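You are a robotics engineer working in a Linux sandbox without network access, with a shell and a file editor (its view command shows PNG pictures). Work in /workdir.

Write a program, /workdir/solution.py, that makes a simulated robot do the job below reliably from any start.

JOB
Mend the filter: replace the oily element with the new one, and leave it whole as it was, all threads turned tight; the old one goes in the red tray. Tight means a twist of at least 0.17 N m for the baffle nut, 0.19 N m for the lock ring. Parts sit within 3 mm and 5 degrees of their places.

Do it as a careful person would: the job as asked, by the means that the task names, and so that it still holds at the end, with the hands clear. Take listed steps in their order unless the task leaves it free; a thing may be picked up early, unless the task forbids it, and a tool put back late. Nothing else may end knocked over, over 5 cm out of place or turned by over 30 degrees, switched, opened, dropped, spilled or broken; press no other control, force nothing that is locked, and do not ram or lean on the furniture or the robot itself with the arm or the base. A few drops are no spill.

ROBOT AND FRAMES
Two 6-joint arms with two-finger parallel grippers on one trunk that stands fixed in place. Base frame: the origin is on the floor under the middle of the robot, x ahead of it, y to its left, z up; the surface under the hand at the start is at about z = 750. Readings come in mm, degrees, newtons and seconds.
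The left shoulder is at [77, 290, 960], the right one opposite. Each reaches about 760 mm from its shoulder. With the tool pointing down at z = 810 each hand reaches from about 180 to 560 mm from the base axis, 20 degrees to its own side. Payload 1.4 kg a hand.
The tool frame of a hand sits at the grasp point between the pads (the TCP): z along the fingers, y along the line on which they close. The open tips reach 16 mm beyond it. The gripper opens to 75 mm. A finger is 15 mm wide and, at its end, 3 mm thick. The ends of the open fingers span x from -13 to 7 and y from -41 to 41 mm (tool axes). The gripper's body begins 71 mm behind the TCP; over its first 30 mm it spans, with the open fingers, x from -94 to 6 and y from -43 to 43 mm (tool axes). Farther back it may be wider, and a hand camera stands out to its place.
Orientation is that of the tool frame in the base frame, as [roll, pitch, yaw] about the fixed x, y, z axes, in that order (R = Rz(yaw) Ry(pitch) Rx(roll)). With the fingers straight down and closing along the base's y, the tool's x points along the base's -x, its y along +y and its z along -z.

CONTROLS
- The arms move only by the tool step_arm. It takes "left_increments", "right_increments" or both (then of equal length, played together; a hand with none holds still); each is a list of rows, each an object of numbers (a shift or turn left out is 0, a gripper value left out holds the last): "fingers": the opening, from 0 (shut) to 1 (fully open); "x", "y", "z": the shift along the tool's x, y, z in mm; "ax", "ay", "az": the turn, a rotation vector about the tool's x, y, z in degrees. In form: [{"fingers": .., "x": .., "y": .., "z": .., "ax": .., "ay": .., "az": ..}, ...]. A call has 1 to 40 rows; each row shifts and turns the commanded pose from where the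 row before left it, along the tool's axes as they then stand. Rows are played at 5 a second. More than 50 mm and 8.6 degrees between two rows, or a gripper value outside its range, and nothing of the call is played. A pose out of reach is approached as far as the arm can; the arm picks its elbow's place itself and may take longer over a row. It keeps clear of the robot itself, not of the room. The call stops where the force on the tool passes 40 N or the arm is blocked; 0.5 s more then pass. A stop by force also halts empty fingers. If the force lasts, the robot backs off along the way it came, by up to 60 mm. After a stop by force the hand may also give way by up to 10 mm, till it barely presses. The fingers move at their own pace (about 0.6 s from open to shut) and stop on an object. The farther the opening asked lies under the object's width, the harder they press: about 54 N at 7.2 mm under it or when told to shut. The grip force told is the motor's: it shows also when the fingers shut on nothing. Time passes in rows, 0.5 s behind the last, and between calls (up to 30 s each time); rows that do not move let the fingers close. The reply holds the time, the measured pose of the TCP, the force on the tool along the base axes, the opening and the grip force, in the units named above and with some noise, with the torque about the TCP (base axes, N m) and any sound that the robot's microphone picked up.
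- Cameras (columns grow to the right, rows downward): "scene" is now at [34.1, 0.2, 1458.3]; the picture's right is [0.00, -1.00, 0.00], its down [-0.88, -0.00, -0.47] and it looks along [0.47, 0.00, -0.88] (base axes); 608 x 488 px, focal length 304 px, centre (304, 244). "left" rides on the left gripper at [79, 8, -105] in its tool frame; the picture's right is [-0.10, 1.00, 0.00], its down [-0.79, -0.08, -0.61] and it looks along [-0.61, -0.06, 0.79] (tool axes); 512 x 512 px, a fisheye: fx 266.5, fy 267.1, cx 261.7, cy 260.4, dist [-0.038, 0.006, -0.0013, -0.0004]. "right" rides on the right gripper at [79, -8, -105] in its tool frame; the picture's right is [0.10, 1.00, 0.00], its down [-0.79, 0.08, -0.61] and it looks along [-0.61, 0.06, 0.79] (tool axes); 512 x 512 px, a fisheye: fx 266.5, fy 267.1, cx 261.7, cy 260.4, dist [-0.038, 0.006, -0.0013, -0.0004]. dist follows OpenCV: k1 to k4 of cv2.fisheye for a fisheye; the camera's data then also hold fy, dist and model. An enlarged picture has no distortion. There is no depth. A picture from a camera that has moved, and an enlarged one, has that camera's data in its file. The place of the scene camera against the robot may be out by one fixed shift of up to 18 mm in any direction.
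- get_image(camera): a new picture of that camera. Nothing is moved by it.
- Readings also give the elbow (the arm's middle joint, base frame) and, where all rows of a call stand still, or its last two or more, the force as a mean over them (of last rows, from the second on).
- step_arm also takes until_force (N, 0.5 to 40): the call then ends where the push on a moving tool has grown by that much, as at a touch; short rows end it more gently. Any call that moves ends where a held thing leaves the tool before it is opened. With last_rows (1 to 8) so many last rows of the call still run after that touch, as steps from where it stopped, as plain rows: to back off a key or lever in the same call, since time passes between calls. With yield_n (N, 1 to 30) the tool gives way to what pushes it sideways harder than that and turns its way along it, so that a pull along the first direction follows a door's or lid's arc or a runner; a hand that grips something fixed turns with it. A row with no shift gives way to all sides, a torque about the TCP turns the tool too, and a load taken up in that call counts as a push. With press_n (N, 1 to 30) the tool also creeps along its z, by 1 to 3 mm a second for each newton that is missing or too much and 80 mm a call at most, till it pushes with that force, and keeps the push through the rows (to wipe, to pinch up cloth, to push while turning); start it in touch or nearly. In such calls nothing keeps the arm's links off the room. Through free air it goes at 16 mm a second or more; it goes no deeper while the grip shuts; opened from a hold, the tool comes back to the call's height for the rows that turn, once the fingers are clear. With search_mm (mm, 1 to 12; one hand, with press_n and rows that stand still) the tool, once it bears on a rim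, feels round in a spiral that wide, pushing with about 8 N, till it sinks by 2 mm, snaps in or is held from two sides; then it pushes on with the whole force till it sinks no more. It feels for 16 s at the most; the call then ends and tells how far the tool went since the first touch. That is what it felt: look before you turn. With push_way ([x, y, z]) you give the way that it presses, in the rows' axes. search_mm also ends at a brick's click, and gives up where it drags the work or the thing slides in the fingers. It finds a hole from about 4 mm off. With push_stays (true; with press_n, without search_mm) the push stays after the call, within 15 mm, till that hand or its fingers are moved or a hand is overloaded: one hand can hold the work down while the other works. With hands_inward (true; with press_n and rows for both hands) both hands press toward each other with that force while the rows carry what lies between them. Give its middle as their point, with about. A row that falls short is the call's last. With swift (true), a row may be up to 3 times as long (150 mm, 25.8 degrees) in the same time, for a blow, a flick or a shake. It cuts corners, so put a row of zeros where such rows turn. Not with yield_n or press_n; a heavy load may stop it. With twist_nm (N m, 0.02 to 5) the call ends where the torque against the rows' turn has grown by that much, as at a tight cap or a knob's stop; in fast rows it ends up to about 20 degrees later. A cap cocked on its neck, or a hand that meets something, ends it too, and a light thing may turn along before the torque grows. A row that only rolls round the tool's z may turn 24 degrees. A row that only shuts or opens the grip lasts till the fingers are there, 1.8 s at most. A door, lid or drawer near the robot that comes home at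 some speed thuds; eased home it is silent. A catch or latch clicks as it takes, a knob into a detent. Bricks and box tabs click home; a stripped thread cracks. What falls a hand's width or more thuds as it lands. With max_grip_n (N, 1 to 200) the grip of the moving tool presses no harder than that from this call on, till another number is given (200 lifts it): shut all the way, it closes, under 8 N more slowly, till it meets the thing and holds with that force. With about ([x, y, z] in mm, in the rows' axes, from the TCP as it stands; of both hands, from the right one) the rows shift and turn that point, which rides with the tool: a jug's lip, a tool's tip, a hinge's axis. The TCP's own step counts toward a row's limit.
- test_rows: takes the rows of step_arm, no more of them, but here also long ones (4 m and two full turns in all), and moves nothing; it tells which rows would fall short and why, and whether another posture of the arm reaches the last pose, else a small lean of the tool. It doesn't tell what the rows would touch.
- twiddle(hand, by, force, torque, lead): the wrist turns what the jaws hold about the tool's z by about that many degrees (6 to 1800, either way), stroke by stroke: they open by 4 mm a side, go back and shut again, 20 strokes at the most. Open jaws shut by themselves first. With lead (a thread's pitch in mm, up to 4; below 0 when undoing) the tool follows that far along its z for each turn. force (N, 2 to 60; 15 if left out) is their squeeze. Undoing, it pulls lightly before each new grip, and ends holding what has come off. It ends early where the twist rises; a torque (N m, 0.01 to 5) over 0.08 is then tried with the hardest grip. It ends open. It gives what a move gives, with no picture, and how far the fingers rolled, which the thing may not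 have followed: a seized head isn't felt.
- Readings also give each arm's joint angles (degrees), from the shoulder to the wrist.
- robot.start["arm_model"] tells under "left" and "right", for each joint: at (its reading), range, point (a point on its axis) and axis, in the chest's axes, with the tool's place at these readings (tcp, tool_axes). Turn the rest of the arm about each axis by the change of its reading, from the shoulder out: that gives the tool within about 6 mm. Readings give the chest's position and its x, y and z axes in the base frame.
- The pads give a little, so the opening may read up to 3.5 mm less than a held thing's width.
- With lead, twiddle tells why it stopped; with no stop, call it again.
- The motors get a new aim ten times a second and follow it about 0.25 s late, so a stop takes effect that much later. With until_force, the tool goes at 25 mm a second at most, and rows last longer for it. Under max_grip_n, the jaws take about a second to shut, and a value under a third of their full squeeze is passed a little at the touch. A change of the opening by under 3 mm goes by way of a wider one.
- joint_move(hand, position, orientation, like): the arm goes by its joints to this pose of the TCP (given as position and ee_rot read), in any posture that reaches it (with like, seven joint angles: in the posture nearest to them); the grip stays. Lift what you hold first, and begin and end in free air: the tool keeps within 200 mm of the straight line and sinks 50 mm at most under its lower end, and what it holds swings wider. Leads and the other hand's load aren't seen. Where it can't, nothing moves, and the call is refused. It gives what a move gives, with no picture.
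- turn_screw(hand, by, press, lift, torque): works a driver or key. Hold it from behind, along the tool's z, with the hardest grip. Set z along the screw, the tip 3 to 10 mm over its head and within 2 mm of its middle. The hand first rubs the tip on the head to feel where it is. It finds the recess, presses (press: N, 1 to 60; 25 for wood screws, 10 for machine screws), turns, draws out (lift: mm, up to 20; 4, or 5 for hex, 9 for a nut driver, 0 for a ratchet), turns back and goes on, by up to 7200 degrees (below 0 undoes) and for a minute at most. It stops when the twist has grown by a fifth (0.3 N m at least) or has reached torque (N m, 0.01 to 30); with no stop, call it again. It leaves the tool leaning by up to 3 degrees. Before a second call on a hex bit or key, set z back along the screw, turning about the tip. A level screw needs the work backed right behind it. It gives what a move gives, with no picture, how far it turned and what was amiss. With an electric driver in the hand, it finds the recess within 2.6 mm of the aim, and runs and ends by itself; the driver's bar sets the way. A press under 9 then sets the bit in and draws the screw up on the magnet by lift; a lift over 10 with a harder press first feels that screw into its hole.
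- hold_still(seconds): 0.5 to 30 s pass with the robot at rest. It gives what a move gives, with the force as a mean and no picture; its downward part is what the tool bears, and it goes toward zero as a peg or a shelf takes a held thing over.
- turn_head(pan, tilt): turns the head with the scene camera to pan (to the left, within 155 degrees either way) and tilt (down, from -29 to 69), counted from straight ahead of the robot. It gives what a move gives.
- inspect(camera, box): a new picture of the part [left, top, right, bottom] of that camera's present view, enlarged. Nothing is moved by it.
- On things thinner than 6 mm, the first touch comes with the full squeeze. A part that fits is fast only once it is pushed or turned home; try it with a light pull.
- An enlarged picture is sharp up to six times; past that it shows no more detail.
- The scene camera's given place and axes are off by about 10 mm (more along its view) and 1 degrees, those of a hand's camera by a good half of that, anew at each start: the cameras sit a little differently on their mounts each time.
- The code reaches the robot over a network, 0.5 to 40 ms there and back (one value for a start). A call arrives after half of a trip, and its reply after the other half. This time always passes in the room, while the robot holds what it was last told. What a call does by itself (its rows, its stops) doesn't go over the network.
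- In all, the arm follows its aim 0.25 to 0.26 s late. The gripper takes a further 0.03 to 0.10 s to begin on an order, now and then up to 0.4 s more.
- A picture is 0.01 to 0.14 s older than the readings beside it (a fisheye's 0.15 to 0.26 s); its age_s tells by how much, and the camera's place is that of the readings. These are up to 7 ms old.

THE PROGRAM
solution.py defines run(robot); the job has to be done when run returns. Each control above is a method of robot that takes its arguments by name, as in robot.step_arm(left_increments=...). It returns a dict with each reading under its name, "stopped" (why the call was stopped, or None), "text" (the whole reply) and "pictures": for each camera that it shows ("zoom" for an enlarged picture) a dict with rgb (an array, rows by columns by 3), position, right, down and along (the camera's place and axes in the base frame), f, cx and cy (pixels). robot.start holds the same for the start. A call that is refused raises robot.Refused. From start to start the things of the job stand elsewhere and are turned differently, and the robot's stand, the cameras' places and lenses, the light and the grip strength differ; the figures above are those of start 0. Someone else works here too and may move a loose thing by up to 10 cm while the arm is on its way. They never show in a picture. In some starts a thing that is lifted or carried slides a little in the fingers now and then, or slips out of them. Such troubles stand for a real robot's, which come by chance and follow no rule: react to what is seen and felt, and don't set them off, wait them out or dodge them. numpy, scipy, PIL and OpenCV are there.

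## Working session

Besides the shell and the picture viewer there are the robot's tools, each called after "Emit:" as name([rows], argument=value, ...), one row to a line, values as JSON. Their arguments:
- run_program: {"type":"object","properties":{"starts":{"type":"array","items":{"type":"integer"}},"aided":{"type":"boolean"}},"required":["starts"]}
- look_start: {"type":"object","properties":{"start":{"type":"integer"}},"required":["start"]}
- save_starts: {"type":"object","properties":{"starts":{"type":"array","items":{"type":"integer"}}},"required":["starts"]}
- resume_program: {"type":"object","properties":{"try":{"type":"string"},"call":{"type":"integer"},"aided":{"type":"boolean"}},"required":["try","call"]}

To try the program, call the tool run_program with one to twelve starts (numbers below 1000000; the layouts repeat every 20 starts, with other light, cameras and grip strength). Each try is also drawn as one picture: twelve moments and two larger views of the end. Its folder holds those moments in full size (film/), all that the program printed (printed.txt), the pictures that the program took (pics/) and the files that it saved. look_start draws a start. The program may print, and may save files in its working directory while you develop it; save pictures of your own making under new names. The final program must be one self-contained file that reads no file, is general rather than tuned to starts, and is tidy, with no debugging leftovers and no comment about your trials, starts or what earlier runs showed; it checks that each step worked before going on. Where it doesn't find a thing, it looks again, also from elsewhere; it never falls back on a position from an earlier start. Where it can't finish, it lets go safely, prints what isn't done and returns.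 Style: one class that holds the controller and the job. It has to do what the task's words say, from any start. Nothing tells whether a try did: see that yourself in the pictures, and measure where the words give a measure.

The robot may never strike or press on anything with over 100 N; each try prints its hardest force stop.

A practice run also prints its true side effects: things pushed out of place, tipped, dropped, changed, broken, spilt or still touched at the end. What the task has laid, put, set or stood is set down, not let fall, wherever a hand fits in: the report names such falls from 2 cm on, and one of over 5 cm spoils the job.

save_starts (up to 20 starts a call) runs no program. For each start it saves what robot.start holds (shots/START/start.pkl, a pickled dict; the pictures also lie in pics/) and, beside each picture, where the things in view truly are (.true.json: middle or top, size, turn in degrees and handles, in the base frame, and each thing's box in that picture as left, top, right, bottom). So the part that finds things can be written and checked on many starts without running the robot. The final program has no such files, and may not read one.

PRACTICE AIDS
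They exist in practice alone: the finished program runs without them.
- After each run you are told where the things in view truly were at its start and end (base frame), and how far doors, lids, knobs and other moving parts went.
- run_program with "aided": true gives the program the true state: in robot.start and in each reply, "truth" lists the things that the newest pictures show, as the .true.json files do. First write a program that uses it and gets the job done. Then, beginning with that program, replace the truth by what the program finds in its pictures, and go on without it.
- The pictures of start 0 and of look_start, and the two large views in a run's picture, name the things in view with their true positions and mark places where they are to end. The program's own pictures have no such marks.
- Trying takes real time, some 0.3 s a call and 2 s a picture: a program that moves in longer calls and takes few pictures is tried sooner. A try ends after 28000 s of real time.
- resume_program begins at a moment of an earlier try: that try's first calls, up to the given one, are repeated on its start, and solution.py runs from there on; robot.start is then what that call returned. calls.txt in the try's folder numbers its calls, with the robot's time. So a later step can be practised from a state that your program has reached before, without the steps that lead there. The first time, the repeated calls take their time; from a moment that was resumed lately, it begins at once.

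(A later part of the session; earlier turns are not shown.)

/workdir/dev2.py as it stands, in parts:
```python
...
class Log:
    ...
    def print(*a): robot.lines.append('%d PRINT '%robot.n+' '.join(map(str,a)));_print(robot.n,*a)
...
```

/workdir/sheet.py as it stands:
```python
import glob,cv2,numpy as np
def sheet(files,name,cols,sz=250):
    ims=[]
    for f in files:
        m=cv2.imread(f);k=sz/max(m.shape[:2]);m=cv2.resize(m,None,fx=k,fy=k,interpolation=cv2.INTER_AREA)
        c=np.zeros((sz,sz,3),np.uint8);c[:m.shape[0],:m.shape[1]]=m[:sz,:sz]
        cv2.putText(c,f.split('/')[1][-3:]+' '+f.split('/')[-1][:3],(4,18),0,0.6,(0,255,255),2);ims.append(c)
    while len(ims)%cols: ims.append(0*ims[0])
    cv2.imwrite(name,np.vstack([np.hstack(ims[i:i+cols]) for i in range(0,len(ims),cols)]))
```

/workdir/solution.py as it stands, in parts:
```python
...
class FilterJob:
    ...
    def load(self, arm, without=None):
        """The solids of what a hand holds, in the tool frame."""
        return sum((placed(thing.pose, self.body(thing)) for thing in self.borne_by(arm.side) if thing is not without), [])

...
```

Emit:
run_program(starts=[371,391,342,350,352,358,345,348,353,355,359,344])

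```text
start 371: the program ran to its end; ended at 1097 s after 567 calls; force stops 0; side effects: none; picture: runs/039_start371/film.png
truly, at the start (base frame, mm): filter head middle [372.0, 254.0, 812.0], turned -21.0 degrees; new element middle [202.0, 387.0, 772.0], turned 72.0 degrees; baffle middle [372.0, 254.0, 849.0], turned -21.0 degrees; filter bowl middle [372.0, 254.0, 843.0], turned -21.0 degrees; bowl guard middle [372.0, 254.0, 838.0], turned -21.0 degrees; baffle nut middle [372.0, 254.0, 859.0], turned -21.0 degrees; lock ring middle [372.0, 254.0, 813.0], turned -21.0 degrees; red tray top [483.0, 5.0, 763.0], turned -43.0 degrees; filter kit board middle [357.0, 193.0, 757.0], turned -43.0 degrees; scrap tray middle [483.0, 5.0, 771.0], turned -43.0 degrees; air filter leaflet middle [544.0, 445.0, 883.0], turned -45.0 degrees
truly, at the end (base frame, mm): filter head middle [372.0, 254.0, 812.0], turned -21.0 degrees; new element middle [372.0, 254.0, 832.0], turned 67.0 degrees; baffle middle [372.0, 254.0, 849.0], turned -24.0 degrees; filter bowl middle [372.0, 254.0, 843.0], turned -21.0 degrees; bowl guard middle [373.0, 254.0, 838.0], turned -21.0 degrees; baffle nut middle [372.0, 254.0, 859.0], turned 170.0 degrees; lock ring middle [372.0, 254.0, 813.0], turned -163.0 degrees; oily element middle [485.0, 7.0, 776.0], turned -121.0 degrees; red tray top [483.0, 5.0, 763.0], turned -43.0 degrees; air filter leaflet middle [544.0, 445.0, 883.0], turned -45.0 degrees; filter kit board middle [358.0, 193.0, 757.0], turned -43.0 degrees
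truly, parts that move: batch press air lever turns from 90 (shut) to 0 (open) degrees: 0 at the start, 0 to 0 on the way, 0 at the end
Trying again: the new element is not where it was.
The baffle nut is tight: 0.48 N m at the wrist.
The lock ring is tight: 0.61 N m at the wrist.
The filter has its new element and is closed tight; the oily one is in the red tray.

start 391: the program ran to its end; ended at 1127 s after 589 calls; force stops 0; side effects: none; picture: runs/039_start391/film.png
truly, at the start (base frame, mm): filter head middle [372.0, 254.0, 812.0], turned -21.0 degrees; new element middle [202.0, 387.0, 772.0], turned 72.0 degrees; baffle middle [372.0, 254.0, 849.0], turned -21.0 degrees; filter bowl middle [372.0, 254.0, 843.0], turned -21.0 degrees; bowl guard middle [372.0, 254.0, 838.0], turned -21.0 degrees; baffle nut middle [372.0, 254.0, 859.0], turned -21.0 degrees; lock ring middle [372.0, 254.0, 813.0], turned -21.0 degrees; red tray top [483.0, 5.0, 763.0], turned -43.0 degrees; filter kit board middle [357.0, 193.0, 757.0], turned -43.0 degrees; air filter leaflet middle [544.0, 445.0, 883.0], turned -45.0 degrees; scrap tray middle [483.0, 5.0, 771.0], turned -43.0 degrees
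truly, at the end (base frame, mm): filter head middle [372.0, 254.0, 812.0], turned -21.0 degrees; new element middle [372.0, 254.0, 832.0], turned 28.0 degrees; baffle middle [371.0, 254.0, 849.0], turned -7.0 degrees; filter bowl middle [372.0, 255.0, 843.0], turned -21.0 degrees; bowl guard middle [372.0, 255.0, 838.0], turned -21.0 degrees; baffle nut middle [372.0, 254.0, 859.0], turned 70.0 degrees; lock ring middle [372.0, 254.0, 813.0], turned -165.0 degrees; oily element middle [480.0, 3.0, 776.0], turned -123.0 degrees; red tray top [483.0, 5.0, 763.0], turned -43.0 degrees; air filter leaflet middle [544.0, 445.0, 883.0], turned -45.0 degrees; filter kit board middle [358.0, 193.0, 757.0], turned -44.0 degrees
truly, parts that move: batch press air lever turns from 90 (shut) to 0 (open) degrees: 0 at the start, 0 to 0 on the way, 0 at the end
Trying again: the left hand has no room for the new element.
The baffle nut is tight: 0.42 N m at the wrist.
The lock ring is tight: 0.43 N m at the wrist.
The filter has its new element and is closed tight; the oily one is in the red tray.

start 342: the program ran to its end; ended at 1151 s after 585 calls; force stops 0; side effects: none; picture: runs/039_start342/film.png
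truly, at the start (base frame, mm): filter head middle [310.0, 142.0, 812.0], turned -42.0 degrees; new element middle [209.0, 258.0, 772.0], turned 43.0 degrees; baffle middle [310.0, 142.0, 849.0], turned -42.0 degrees; filter bowl middle [310.0, 142.0, 843.0], turned -42.0 degrees; bowl guard middle [310.0, 142.0, 838.0], turned -42.0 degrees; baffle nut middle [310.0, 142.0, 859.0], turned -42.0 degrees; lock ring middle [310.0, 142.0, 813.0], turned -42.0 degrees; red tray top [448.0, -56.0, 763.0], turned -45.0 degrees; filter kit board middle [329.0, 135.0, 757.0], turned -45.0 degrees; scrap tray middle [448.0, -56.0, 771.0], turned -45.0 degrees; air filter leaflet middle [509.0, 410.0, 883.0], turned -45.0 degrees
truly, at the end (base frame, mm): filter head middle [310.0, 142.0, 812.0], turned -43.0 degrees; new element middle [309.0, 142.0, 832.0], turned 50.0 degrees; baffle middle [310.0, 142.0, 849.0], turned -43.0 degrees; filter bowl middle [310.0, 142.0, 843.0], turned -42.0 degrees; bowl guard middle [310.0, 142.0, 838.0], turned -43.0 degrees; baffle nut middle [310.0, 142.0, 859.0], turned 127.0 degrees; lock ring middle [310.0, 142.0, 813.0], turned 179.0 degrees; oily element middle [443.0, -59.0, 776.0], turned -4.0 degrees; red tray top [448.0, -56.0, 763.0], turned -45.0 degrees; air filter leaflet middle [509.0, 410.0, 883.0], turned -45.0 degrees; filter kit board middle [329.0, 135.0, 757.0], turned -45.0 degrees; piping chart middle [628.0, 572.0, 867.0], turned -45.0 degrees
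The baffle nut is tight: 0.43 N m at the wrist.
The lock ring is tight: 0.45 N m at the wrist.
The filter has its new element and is closed tight; the oily one is in the red tray.

start 350: the program ran to its end; ended at 1170 s after 585 calls; force stops 0; side effects: none; picture: runs/039_start350/film.png
truly, at the start (base frame, mm): filter head middle [354.0, 40.0, 812.0], turned -47.0 degrees; new element middle [224.0, 228.0, 772.0], turned 149.0 degrees; baffle middle [354.0, 40.0, 849.0], turned -47.0 degrees; filter bowl middle [354.0, 40.0, 843.0], turned -47.0 degrees; bowl guard middle [354.0, 40.0, 838.0], turned -47.0 degrees; baffle nut middle [354.0, 40.0, 859.0], turned -47.0 degrees; lock ring middle [354.0, 40.0, 813.0], turned -47.0 degrees; red tray top [497.0, -159.0, 763.0], turned -44.0 degrees; scrap tray middle [497.0, -159.0, 771.0], turned -44.0 degrees; filter kit board middle [373.0, 30.0, 757.0], turned -44.0 degrees; air filter leaflet middle [522.0, 288.0, 883.0], turned -46.0 degrees
truly, at the end (base frame, mm): filter head middle [354.0, 39.0, 812.0], turned -47.0 degrees; new element middle [354.0, 40.0, 832.0], turned 105.0 degrees; baffle middle [354.0, 40.0, 849.0], turned -46.0 degrees; filter bowl middle [354.0, 39.0, 843.0], turned -48.0 degrees; bowl guard middle [355.0, 39.0, 838.0], turned -47.0 degrees; baffle nut middle [354.0, 39.0, 859.0], turned 127.0 degrees; lock ring middle [354.0, 39.0, 813.0], turned 170.0 degrees; oily element middle [498.0, -157.0, 776.0], turned -53.0 degrees; red tray top [497.0, -159.0, 763.0], turned -44.0 degrees; air filter leaflet middle [522.0, 288.0, 883.0], turned -46.0 degrees; batch press air lever middle [258.0, 711.0, 794.0], turned to 0.0 degrees (shut 90.0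, open 0.0); scrap tray middle [497.0, -159.0, 771.0], turned -44.0 degrees; piping chart middle [664.0, 466.0, 867.0], turned -45.0 degrees
truly, parts that move: batch press air lever turns from 90 (shut) to 0 (open) degrees: 0 at the start, 0 to 0 on the way, 0 at the end
The baffle nut is tight: 0.42 N m at the wrist.
The lock ring is tight: 0.42 N m at the wrist.
The filter has its new element and is closed tight; the oily one is in the red tray.

start 352: the program ran to its end; ended at 1163 s after 576 calls; force stops 0; side effects: none; picture: runs/039_start352/film.png
truly, at the start (base frame, mm): filter head middle [373.0, 110.0, 812.0], turned -24.0 degrees; new element middle [225.0, 53.0, 772.0], turned -89.0 degrees; baffle middle [373.0, 110.0, 849.0], turned -24.0 degrees; filter bowl middle [373.0, 110.0, 843.0], turned -24.0 degrees; bowl guard middle [373.0, 110.0, 838.0], turned -24.0 degrees; baffle nut middle [373.0, 110.0, 859.0], turned -24.0 degrees; lock ring middle [373.0, 110.0, 813.0], turned -24.0 degrees; red tray top [499.0, -174.0, 763.0], turned -46.0 degrees; filter kit board middle [384.0, 20.0, 757.0], turned -46.0 degrees; air filter leaflet middle [580.0, 268.0, 883.0], turned -45.0 degrees; scrap tray middle [499.0, -174.0, 771.0], turned -46.0 degrees
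truly, at the end (base frame, mm): filter head middle [373.0, 110.0, 812.0], turned -24.0 degrees; new element middle [373.0, 109.0, 832.0], turned -64.0 degrees; baffle middle [373.0, 110.0, 849.0], turned -23.0 degrees; filter bowl middle [373.0, 109.0, 843.0], turned -24.0 degrees; bowl guard middle [374.0, 109.0, 838.0], turned -24.0 degrees; baffle nut middle [373.0, 110.0, 859.0], turned 139.0 degrees; lock ring middle [373.0, 110.0, 813.0], turned -175.0 degrees; oily element middle [501.0, -172.0, 776.0], turned -35.0 degrees; red tray top [499.0, -174.0, 763.0], turned -46.0 degrees; batch press air lever middle [294.0, 676.0, 794.0], turned to 0.0 degrees (shut 90.0, open 0.0); air filter leaflet middle [580.0, 268.0, 883.0], turned -45.0 degrees; scrap tray middle [499.0, -174.0, 771.0], turned -46.0 degrees
truly, parts that move: batch press air lever turns from 90 (shut) to 0 (open) degrees: 0 at the start, 0 to 0 on the way, 0 at the end
The baffle nut is tight: 0.45 N m at the wrist.
The lock ring is tight: 0.72 N m at the wrist.
The filter has its new element and is closed tight; the oily one is in the red tray.

start 358: the program ran to its end; ended at 1180 s after 569 calls; force stops 0; side effects: none; picture: runs/039_start358/film.png
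truly, at the start (base frame, mm): filter head middle [359.0, 6.0, 812.0], turned -46.0 degrees; new element middle [240.0, 89.0, 772.0], turned -160.0 degrees; baffle middle [359.0, 6.0, 849.0], turned -46.0 degrees; filter bowl middle [359.0, 6.0, 843.0], turned -46.0 degrees; bowl guard middle [359.0, 6.0, 838.0], turned -46.0 degrees; baffle nut middle [359.0, 6.0, 859.0], turned -46.0 degrees; lock ring middle [359.0, 6.0, 813.0], turned -46.0 degrees; red tray top [477.0, -145.0, 763.0], turned -46.0 degrees; filter kit board middle [361.0, 48.0, 757.0], turned -46.0 degrees; scrap tray middle [477.0, -145.0, 771.0], turned -46.0 degrees; air filter leaflet middle [544.0, 304.0, 883.0], turned -45.0 degrees
truly, at the end (base frame, mm): filter head middle [360.0, 6.0, 812.0], turned -46.0 degrees; new element middle [360.0, 6.0, 832.0], turned -153.0 degrees; baffle middle [360.0, 6.0, 849.0], turned -46.0 degrees; filter bowl middle [359.0, 6.0, 843.0], turned -47.0 degrees; bowl guard middle [360.0, 6.0, 838.0], turned -46.0 degrees; baffle nut middle [360.0, 6.0, 859.0], turned 139.0 degrees; lock ring middle [360.0, 6.0, 813.0], turned 171.0 degrees; oily element middle [477.0, -141.0, 776.0], turned -46.0 degrees; red tray top [477.0, -145.0, 763.0], turned -46.0 degrees; air filter leaflet middle [544.0, 304.0, 883.0], turned -45.0 degrees; batch press air lever middle [258.0, 711.0, 794.0], turned to 0.0 degrees (shut 90.0, open 0.0); scrap tray middle [477.0, -145.0, 771.0], turned -46.0 degrees; piping chart middle [664.0, 466.0, 867.0], turned -45.0 degrees; filter kit board middle [361.0, 48.0, 757.0], turned -46.0 degrees
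truly, parts that move: batch press air lever turns from 90 (shut) to 0 (open) degrees: 0 at the start, 0 to 0 on the way, 0 at the end
The baffle nut is tight: 0.45 N m at the wrist.
The lock ring is tight: 0.64 N m at the wrist.
The filter has its new element and is closed tight; the oily one is in the red tray.

start 345: the program ran to its end; ended at 1173 s after 561 calls; force stops 0; side effects: none; picture: runs/039_start345/film.png
truly, at the start (base frame, mm): filter head middle [353.0, 146.0, 812.0], turned -54.0 degrees; new element middle [265.0, 288.0, 772.0], turned 54.0 degrees; baffle middle [353.0, 146.0, 849.0], turned -54.0 degrees; filter bowl middle [353.0, 146.0, 843.0], turned -54.0 degrees; bowl guard middle [353.0, 146.0, 838.0], turned -54.0 degrees; baffle nut middle [353.0, 146.0, 859.0], turned -54.0 degrees; lock ring middle [353.0, 146.0, 813.0], turned -54.0 degrees; red tray top [522.0, -96.0, 763.0], turned -43.0 degrees; filter kit board middle [397.0, 92.0, 757.0], turned -43.0 degrees; air filter leaflet middle [580.0, 339.0, 883.0], turned -45.0 degrees; scrap tray middle [522.0, -96.0, 771.0], turned -43.0 degrees
truly, at the end (base frame, mm): filter head middle [353.0, 146.0, 812.0], turned -54.0 degrees; new element middle [353.0, 146.0, 832.0], turned 30.0 degrees; baffle middle [353.0, 147.0, 849.0], turned -54.0 degrees; filter bowl middle [353.0, 146.0, 843.0], turned -56.0 degrees; bowl guard middle [353.0, 146.0, 838.0], turned -56.0 degrees; baffle nut middle [353.0, 146.0, 859.0], turned 137.0 degrees; lock ring middle [353.0, 146.0, 813.0], turned 165.0 degrees; oily element middle [520.0, -93.0, 776.0], turned -62.0 degrees; red tray top [522.0, -96.0, 763.0], turned -43.0 degrees; air filter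 leaflet middle [580.0, 339.0, 883.0], turned -45.0 degrees; batch press air lever middle [294.0, 746.0, 794.0], turned to 0.0 degrees (shut 90.0, open 0.0); filter kit board middle [397.0, 92.0, 757.0], turned -43.0 degrees
truly, parts that move: batch press air lever turns from 90 (shut) to 0 (open) degrees: 0 at the start, 0 to 0 on the way, 0 at the end
The baffle nut is tight: 0.42 N m at the wrist.
The lock ring is tight: 0.44 N m at the wrist.
The filter has its new element and is closed tight; the oily one is in the red tray.

start 348: the program ran to its end; ended at 1184 s after 549 calls; force stops 0; side effects: none; picture: runs/039_start348/film.png
truly, at the start (base frame, mm): filter head middle [373.0, 85.0, 812.0], turned -38.0 degrees; new element middle [258.0, 284.0, 772.0], turned 116.0 degrees; baffle middle [373.0, 85.0, 849.0], turned -38.0 degrees; filter bowl middle [373.0, 85.0, 843.0], turned -38.0 degrees; bowl guard middle [373.0, 85.0, 838.0], turned -38.0 degrees; baffle nut middle [373.0, 85.0, 859.0], turned -38.0 degrees; lock ring middle [373.0, 85.0, 813.0], turned -38.0 degrees; red tray top [505.0, -101.0, 763.0], turned -45.0 degrees; filter kit board middle [384.0, 89.0, 757.0], turned -45.0 degrees; scrap tray middle [505.0, -101.0, 771.0], turned -45.0 degrees; air filter leaflet middle [544.0, 375.0, 883.0], turned -45.0 degrees
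truly, at the end (base frame, mm): filter head middle [374.0, 84.0, 812.0], turned -38.0 degrees; new element middle [373.0, 84.0, 832.0], turned 86.0 degrees; baffle middle [374.0, 85.0, 849.0], turned -38.0 degrees; filter bowl middle [374.0, 85.0, 843.0], turned -38.0 degrees; bowl guard middle [374.0, 85.0, 838.0], turned -38.0 degrees; baffle nut middle [374.0, 84.0, 859.0], turned 154.0 degrees; lock ring middle [374.0, 84.0, 813.0], turned 178.0 degrees; oily element middle [503.0, -98.0, 776.0], turned -39.0 degrees; red tray top [505.0, -101.0, 763.0], turned -45.0 degrees; air filter leaflet middle [544.0, 375.0, 883.0], turned -45.0 degrees; filter kit board middle [384.0, 89.0, 757.0], turned -45.0 degrees; batch press air lever middle [258.0, 782.0, 794.0], turned to 0.0 degrees (shut 90.0, open 0.0); piping chart middle [664.0, 536.0, 867.0], turned -45.0 degrees
truly, parts that move: batch press air lever turns from 90 (shut) to 0 (open) degrees: 0 at the start, 0 to 0 on the way, 0 at the end
The baffle nut is tight: 0.42 N m at the wrist.
The lock ring is tight: 0.67 N m at the wrist.
The filter has its new element and is closed tight; the oily one is in the red tray.

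start 353: the program ran to its end; ended at 1152 s after 549 calls; force stops 0; side effects: none; picture: runs/039_start353/film.png
truly, at the start (base frame, mm): filter head middle [458.0, -122.0, 812.0], turned -50.0 degrees; new element middle [506.0, 45.0, 772.0], turned 13.0 degrees; filter bowl middle [458.0, -122.0, 843.0], turned -50.0 degrees; bowl guard middle [458.0, -122.0, 838.0], turned -50.0 degrees; baffle nut middle [458.0, -122.0, 859.0], turned -50.0 degrees; lock ring middle [458.0, -122.0, 813.0], turned -50.0 degrees; red tray top [584.0, -256.0, 763.0], turned -47.0 degrees; filter kit board middle [470.0, -61.0, 757.0], turned -47.0 degrees; scrap tray middle [584.0, -256.0, 771.0], turned -47.0 degrees; air filter leaflet middle [580.0, 268.0, 883.0], turned -45.0 degrees
truly, at the end (base frame, mm): filter head middle [458.0, -122.0, 812.0], turned -50.0 degrees; new element middle [458.0, -122.0, 832.0], turned 0.0 degrees; baffle middle [457.0, -122.0, 849.0], turned -76.0 degrees; filter bowl middle [458.0, -122.0, 843.0], turned -51.0 degrees; bowl guard middle [458.0, -122.0, 838.0], turned -51.0 degrees; baffle nut middle [458.0, -122.0, 859.0], turned 115.0 degrees; lock ring middle [458.0, -122.0, 813.0], turned 168.0 degrees; oily element middle [585.0, -255.0, 776.0], turned -19.0 degrees; red tray top [585.0, -256.0, 763.0], turned -47.0 degrees; batch press air lever middle [294.0, 676.0, 794.0], turned to 0.0 degrees (shut 90.0, open 0.0); air filter leaflet middle [580.0, 268.0, 883.0], turned -45.0 degrees; scrap tray middle [585.0, -256.0, 771.0], turned -47.0 degrees
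truly, parts that move: batch press air lever turns from 90 (shut) to 0 (open) degrees: 0 at the start, 0 to 0 on the way, 0 at the end
The baffle nut is tight: 0.43 N m at the wrist.
The lock ring is tight: 0.43 N m at the wrist.
The filter has its new element and is closed tight; the oily one is in the red tray.

start 355: the program ran to its end; ended at 1203 s after 567 calls; force stops 0; side effects: none; picture: runs/039_start355/film.png
truly, at the start (base frame, mm): filter head middle [443.0, 98.0, 812.0], turned -99.0 degrees; new element middle [572.0, 162.0, 772.0], turned 44.0 degrees; baffle middle [443.0, 98.0, 849.0], turned -99.0 degrees; filter bowl middle [443.0, 98.0, 843.0], turned -99.0 degrees; bowl guard middle [443.0, 98.0, 838.0], turned -99.0 degrees; baffle nut middle [443.0, 98.0, 859.0], turned -99.0 degrees; lock ring middle [443.0, 98.0, 813.0], turned -99.0 degrees; red tray top [577.0, -96.0, 763.0], turned -46.0 degrees; filter kit board middle [461.0, 97.0, 757.0], turned -46.0 degrees; scrap tray middle [577.0, -96.0, 771.0], turned -46.0 degrees; air filter leaflet middle [650.0, 339.0, 883.0], turned -45.0 degrees
truly, at the end (base frame, mm): filter head middle [443.0, 98.0, 812.0], turned -99.0 degrees; new element middle [443.0, 98.0, 832.0], turned 30.0 degrees; baffle middle [444.0, 98.0, 849.0], turned -100.0 degrees; filter bowl middle [444.0, 99.0, 843.0], turned -99.0 degrees; bowl guard middle [444.0, 98.0, 838.0], turned -99.0 degrees; baffle nut middle [443.0, 98.0, 859.0], turned 81.0 degrees; lock ring middle [443.0, 98.0, 813.0], turned 122.0 degrees; oily element middle [581.0, -89.0, 776.0], turned -98.0 degrees; red tray top [577.0, -96.0, 763.0], turned -46.0 degrees; air filter leaflet middle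 [650.0, 339.0, 883.0], turned -45.0 degrees; batch press air lever middle [365.0, 746.0, 794.0], turned to 0.0 degrees (shut 90.0, open 0.0); filter kit board middle [461.0, 97.0, 757.0], turned -46.0 degrees
truly, parts that move: batch press air lever turns from 90 (shut) to 0 (open) degrees: 0 at the start, 0 to 0 on the way, 0 at the end; batch press trigger slides from 0 (shut) to 3 (open) mm: -0 at the start, -0 to -0 on the way, -0 at the end
The baffle nut is tight: 0.44 N m at the wrist.
The lock ring is tight: 0.42 N m at the wrist.
The filter has its new element and is closed tight; the oily one is in the red tray.

start 359: the program ran to its end; ended at 1120 s after 559 calls; force stops 0; side effects: none; picture: runs/039_start359/film.png
truly, at the start (base frame, mm): filter head middle [435.0, 264.0, 812.0], turned -61.0 degrees; new element middle [324.0, 152.0, 772.0], turned -107.0 degrees; baffle middle [435.0, 264.0, 849.0], turned -61.0 degrees; filter bowl middle [435.0, 264.0, 843.0], turned -61.0 degrees; bowl guard middle [435.0, 264.0, 838.0], turned -61.0 degrees; baffle nut middle [435.0, 264.0, 859.0], turned -61.0 degrees; lock ring middle [435.0, 264.0, 813.0], turned -61.0 degrees; red tray top [548.0, -10.0, 763.0], turned -46.0 degrees; filter kit board middle [430.0, 182.0, 757.0], turned -46.0 degrees; scrap tray middle [548.0, -10.0, 771.0], turned -46.0 degrees; air filter leaflet middle [615.0, 445.0, 883.0], turned -45.0 degrees
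truly, at the end (base frame, mm): filter head middle [436.0, 264.0, 812.0], turned -61.0 degrees; new element middle [436.0, 263.0, 832.0], turned -89.0 degrees; baffle middle [435.0, 264.0, 849.0], turned -31.0 degrees; filter bowl middle [435.0, 264.0, 843.0], turned -60.0 degrees; bowl guard middle [436.0, 264.0, 838.0], turned -60.0 degrees; baffle nut middle [436.0, 264.0, 859.0], turned 23.0 degrees; lock ring middle [436.0, 264.0, 813.0], turned 164.0 degrees; oily element middle [559.0, -12.0, 776.0], turned -62.0 degrees; red tray top [548.0, -10.0, 763.0], turned -46.0 degrees; filter kit board middle [430.0, 182.0, 757.0], turned -46.0 degrees; air filter leaflet middle [615.0, 445.0, 883.0], turned -45.0 degrees
Trying again: the baffle is not where it was.
The baffle nut is tight: 0.44 N m at the wrist.
The lock ring is tight: 0.44 N m at the wrist.
The filter has its new element and is closed tight; the oily one is in the red tray.

start 344: the program ran to its end; ended at 1201 s after 578 calls; force stops 0; side effects: none; picture: runs/039_start344/film.png
truly, at the start (base frame, mm): filter head middle [440.0, 68.0, 812.0], turned -52.0 degrees; new element middle [434.0, 261.0, 772.0], turned -135.0 degrees; filter bowl middle [440.0, 68.0, 843.0], turned -52.0 degrees; bowl guard middle [440.0, 68.0, 838.0], turned -52.0 degrees; baffle nut middle [440.0, 68.0, 859.0], turned -52.0 degrees; lock ring middle [440.0, 68.0, 813.0], turned -52.0 degrees; red tray top [587.0, -91.0, 763.0], turned -44.0 degrees; filter kit board middle [464.0, 99.0, 757.0], turned -44.0 degrees; air filter leaflet middle [650.0, 339.0, 883.0], turned -45.0 degrees; scrap tray middle [587.0, -91.0, 771.0], turned -44.0 degrees
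truly, at the end (base frame, mm): filter head middle [440.0, 68.0, 812.0], turned -52.0 degrees; new element middle [440.0, 68.0, 832.0], turned -162.0 degrees; baffle middle [439.0, 68.0, 849.0], turned -52.0 degrees; filter bowl middle [440.0, 68.0, 843.0], turned -52.0 degrees; bowl guard middle [440.0, 68.0, 838.0], turned -52.0 degrees; baffle nut middle [440.0, 68.0, 859.0], turned 124.0 degrees; lock ring middle [440.0, 68.0, 813.0], turned 161.0 degrees; oily element middle [589.0, -84.0, 776.0], turned -49.0 degrees; red tray top [587.0, -91.0, 763.0], turned -44.0 degrees; batch press air lever middle [365.0, 746.0, 794.0], turned to 0.0 degrees (shut 90.0, open 0.0); air filter leaflet middle [650.0, 339.0, 883.0], turned -45.0 degrees; filter kit board middle [465.0, 99.0, 757.0], turned -44.0 degrees; batch press trigger middle [28.0, 697.0, 785.0], slid to -0.0 (shut 0.0, open 3.0)
truly, parts that move: batch press air lever turns from 90 (shut) to 0 (open) degrees: 0 at the start, 0 to 0 on the way, 0 at the end; batch press trigger slides from 0 (shut) to 3 (open) mm: -0 at the start, -0 to -0 on the way, -0 at the end
Trying again: the new element is not where it was.
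The baffle nut is tight: 0.46 N m at the wrist.
The lock ring is tight: 0.42 N m at the wrist.
The filter has its new element and is closed tight; the oily one is in the red tray.
```

```bash
cd /workdir && md5sum solution.py runs/039_start371/solution.py && grep -c "^class " solution.py; grep -nE "open\(|pickle|truth|note\(|DEV" solution.py; python3 - <<'EOF'
from sheet import *
sheet([sorted(glob.glob(d+'/pics/*_zoom.png'))[-1] for d in sorted(glob.glob('runs/039_*'))],'v/end039.png',6,210)
import json
F=[]
for s in (371,391,359,344):
    P=sorted(glob.glob('runs/039_start%d/pics/*_zoom.png'%s))
    f=[json.load(open(p[:-3]+'json'))['f'] for p in P]
    wide=[i for i in range(20,len(P)) if f[i]<400]
    print(s,[(P[i].split('/')[-1][:3],round(f[i])) for i in range(28,len(P)-12)])
    i=wide[0] if wide else 34
    F+=P[i-4:i+2] if wide else P[32:38]
sheet(F,'v/retry039.png',6,210)
EOF
```

```text
8a74fee4f3007e2702b5be6555d2434b  solution.py
8a74fee4f3007e2702b5be6555d2434b  runs/039_start371/solution.py
1
371 [('274', 443), ('281', 790), ('284', 294), ('287', 790), ('294', 676), ('326', 699), ('330', 699), ('335', 702), ('340', 280), ('354', 694), ('366', 798), ('370', 467), ('373', 452), ('376', 407), ('383', 452), ('387', 591), ('394', 724), ('397', 443), ('400', 435), ('408', 441), ('415', 668), ('422', 818), ('426', 446), ('429', 441), ('436', 476)]
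391 [('275', 516), ('282', 927), ('285', 353), ('288', 927), ('295', 772), ('310', 794), ('323', 782), ('350', 799), ('364', 930), ('368', 574), ('371', 547), ('374', 500), ('381', 530), ('386', 684), ('395', 846), ('398', 524), ('402', 507), ('411', 521), ('418', 768), ('424', 960), ('428', 529), ('432', 512), ('439', 550)]
359 [('275', 471), ('281', 908), ('285', 303), ('288', 909), ('295', 682), ('299', 768), ('306', 920), ('309', 533), ('312', 519), ('315', 480), ('322', 512), ('329', 681), ('334', 738), ('338', 738), ('341', 738), ('346', 392), ('351', 684), ('357', 837), ('360', 515), ('364', 498), ('373', 507), ('377', 749), ('383', 954), ('386', 498), ('390', 499), ('397', 540)]
344 [('283', 643), ('286', 644), ('291', 500), ('294', 357), ('297', 549), ('300', 545), ('303', 549), ('307', 613), ('312', 476), ('319', 915), ('322', 305), ('326', 917), ('333', 709), ('340', 754), ('343', 757), ('347', 766), ('350', 766), ('353', 386), ('358', 745), ('364', 882), ('367', 517), ('370', 505), ('373', 463), ('380', 486), ('385', 654), ('394', 803), ('397', 494), ('400', 483), ('410', 491), ('417', 732), ('425', 907), ('429', 498), ('432', 480), ('440', 518)]
```

View /workdir/v/end039.png

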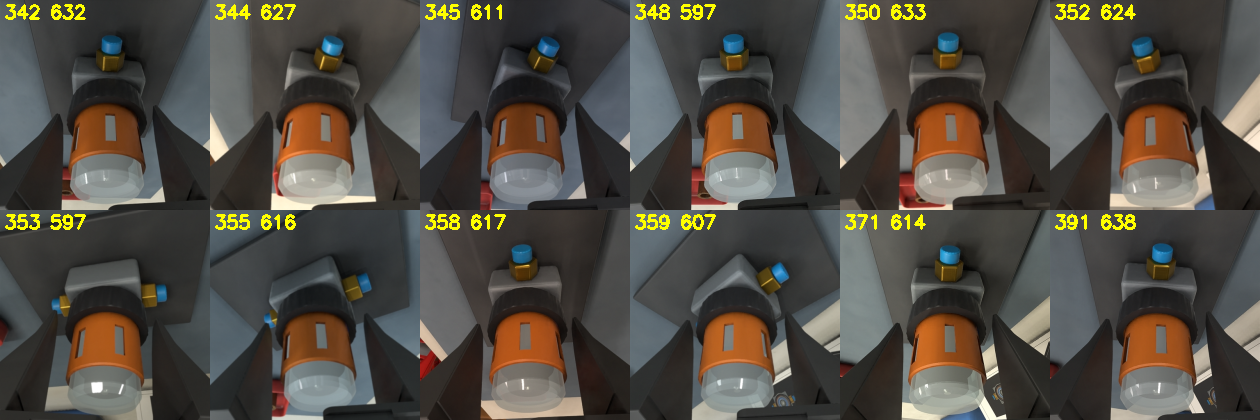

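View /workdir/v/retry039.png

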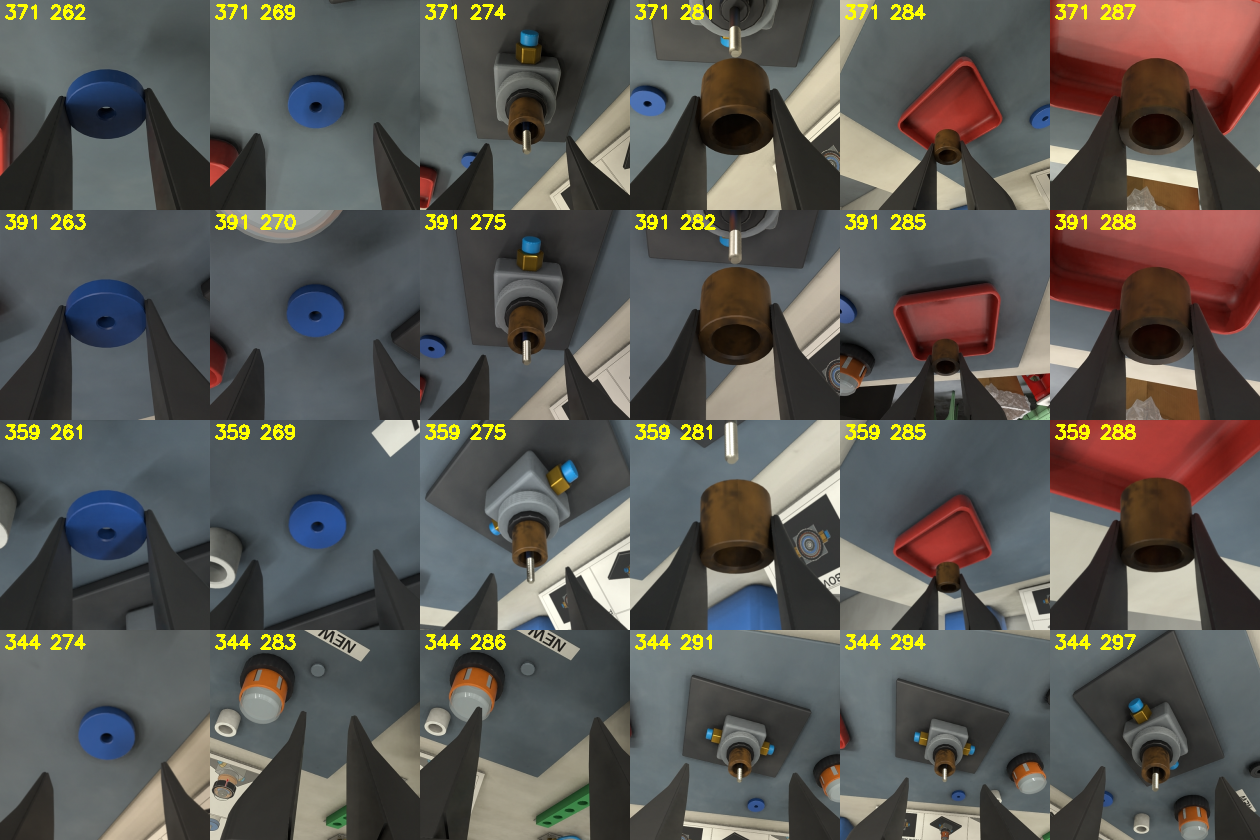

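```bash
cd /workdir && python3 - <<'EOF'
from sheet import *
F=[]
for s,ns in ((371,'326 330 335 340 354 366'),(391,'295 310 323 350 364 368'),(359,'269 334 338 346 351 357'),(344,'340 343 350 353 358 364')):
    F+=['runs/039_start%d/pics/%s_zoom.png'%(s,n) for n in ns.split()]
sheet(F,'v/retry039.png',6,210)
EOF
```

```text
(no output)
```

View /workdir/v/retry039.png

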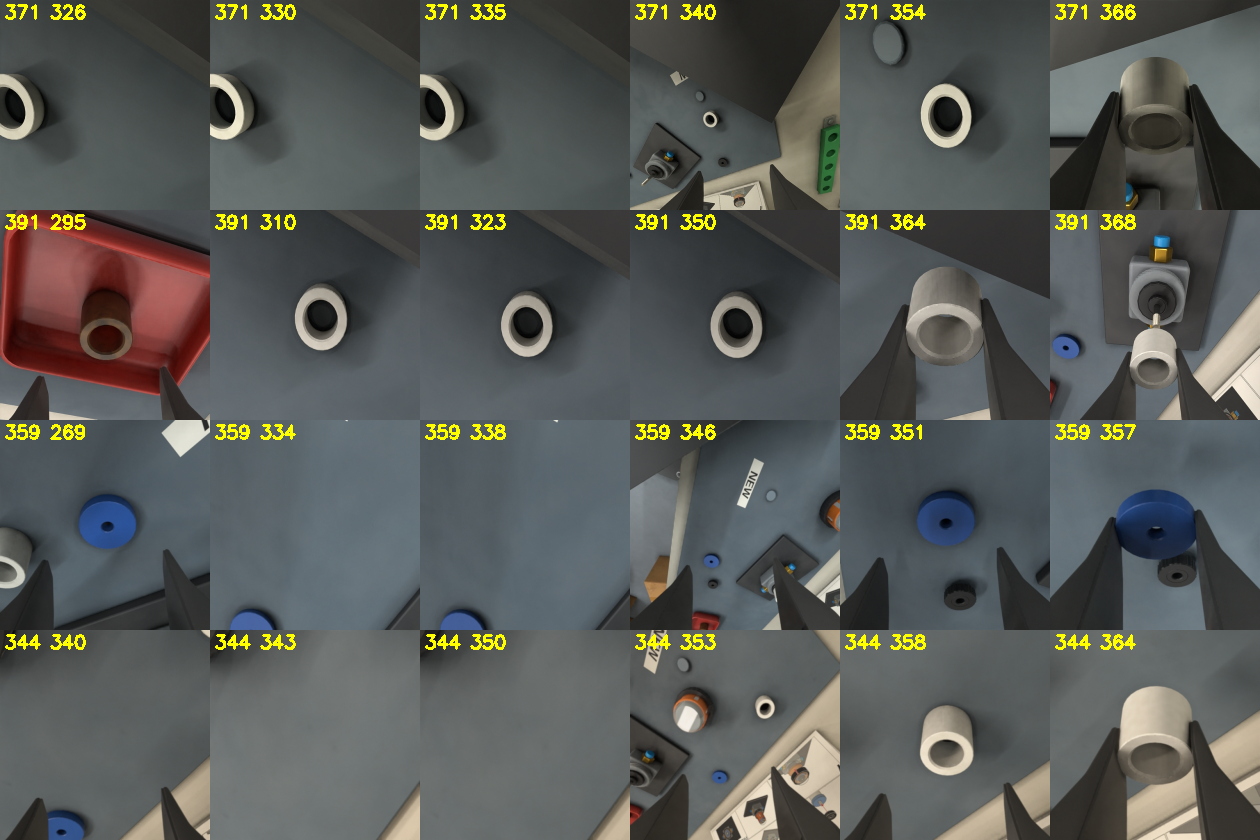

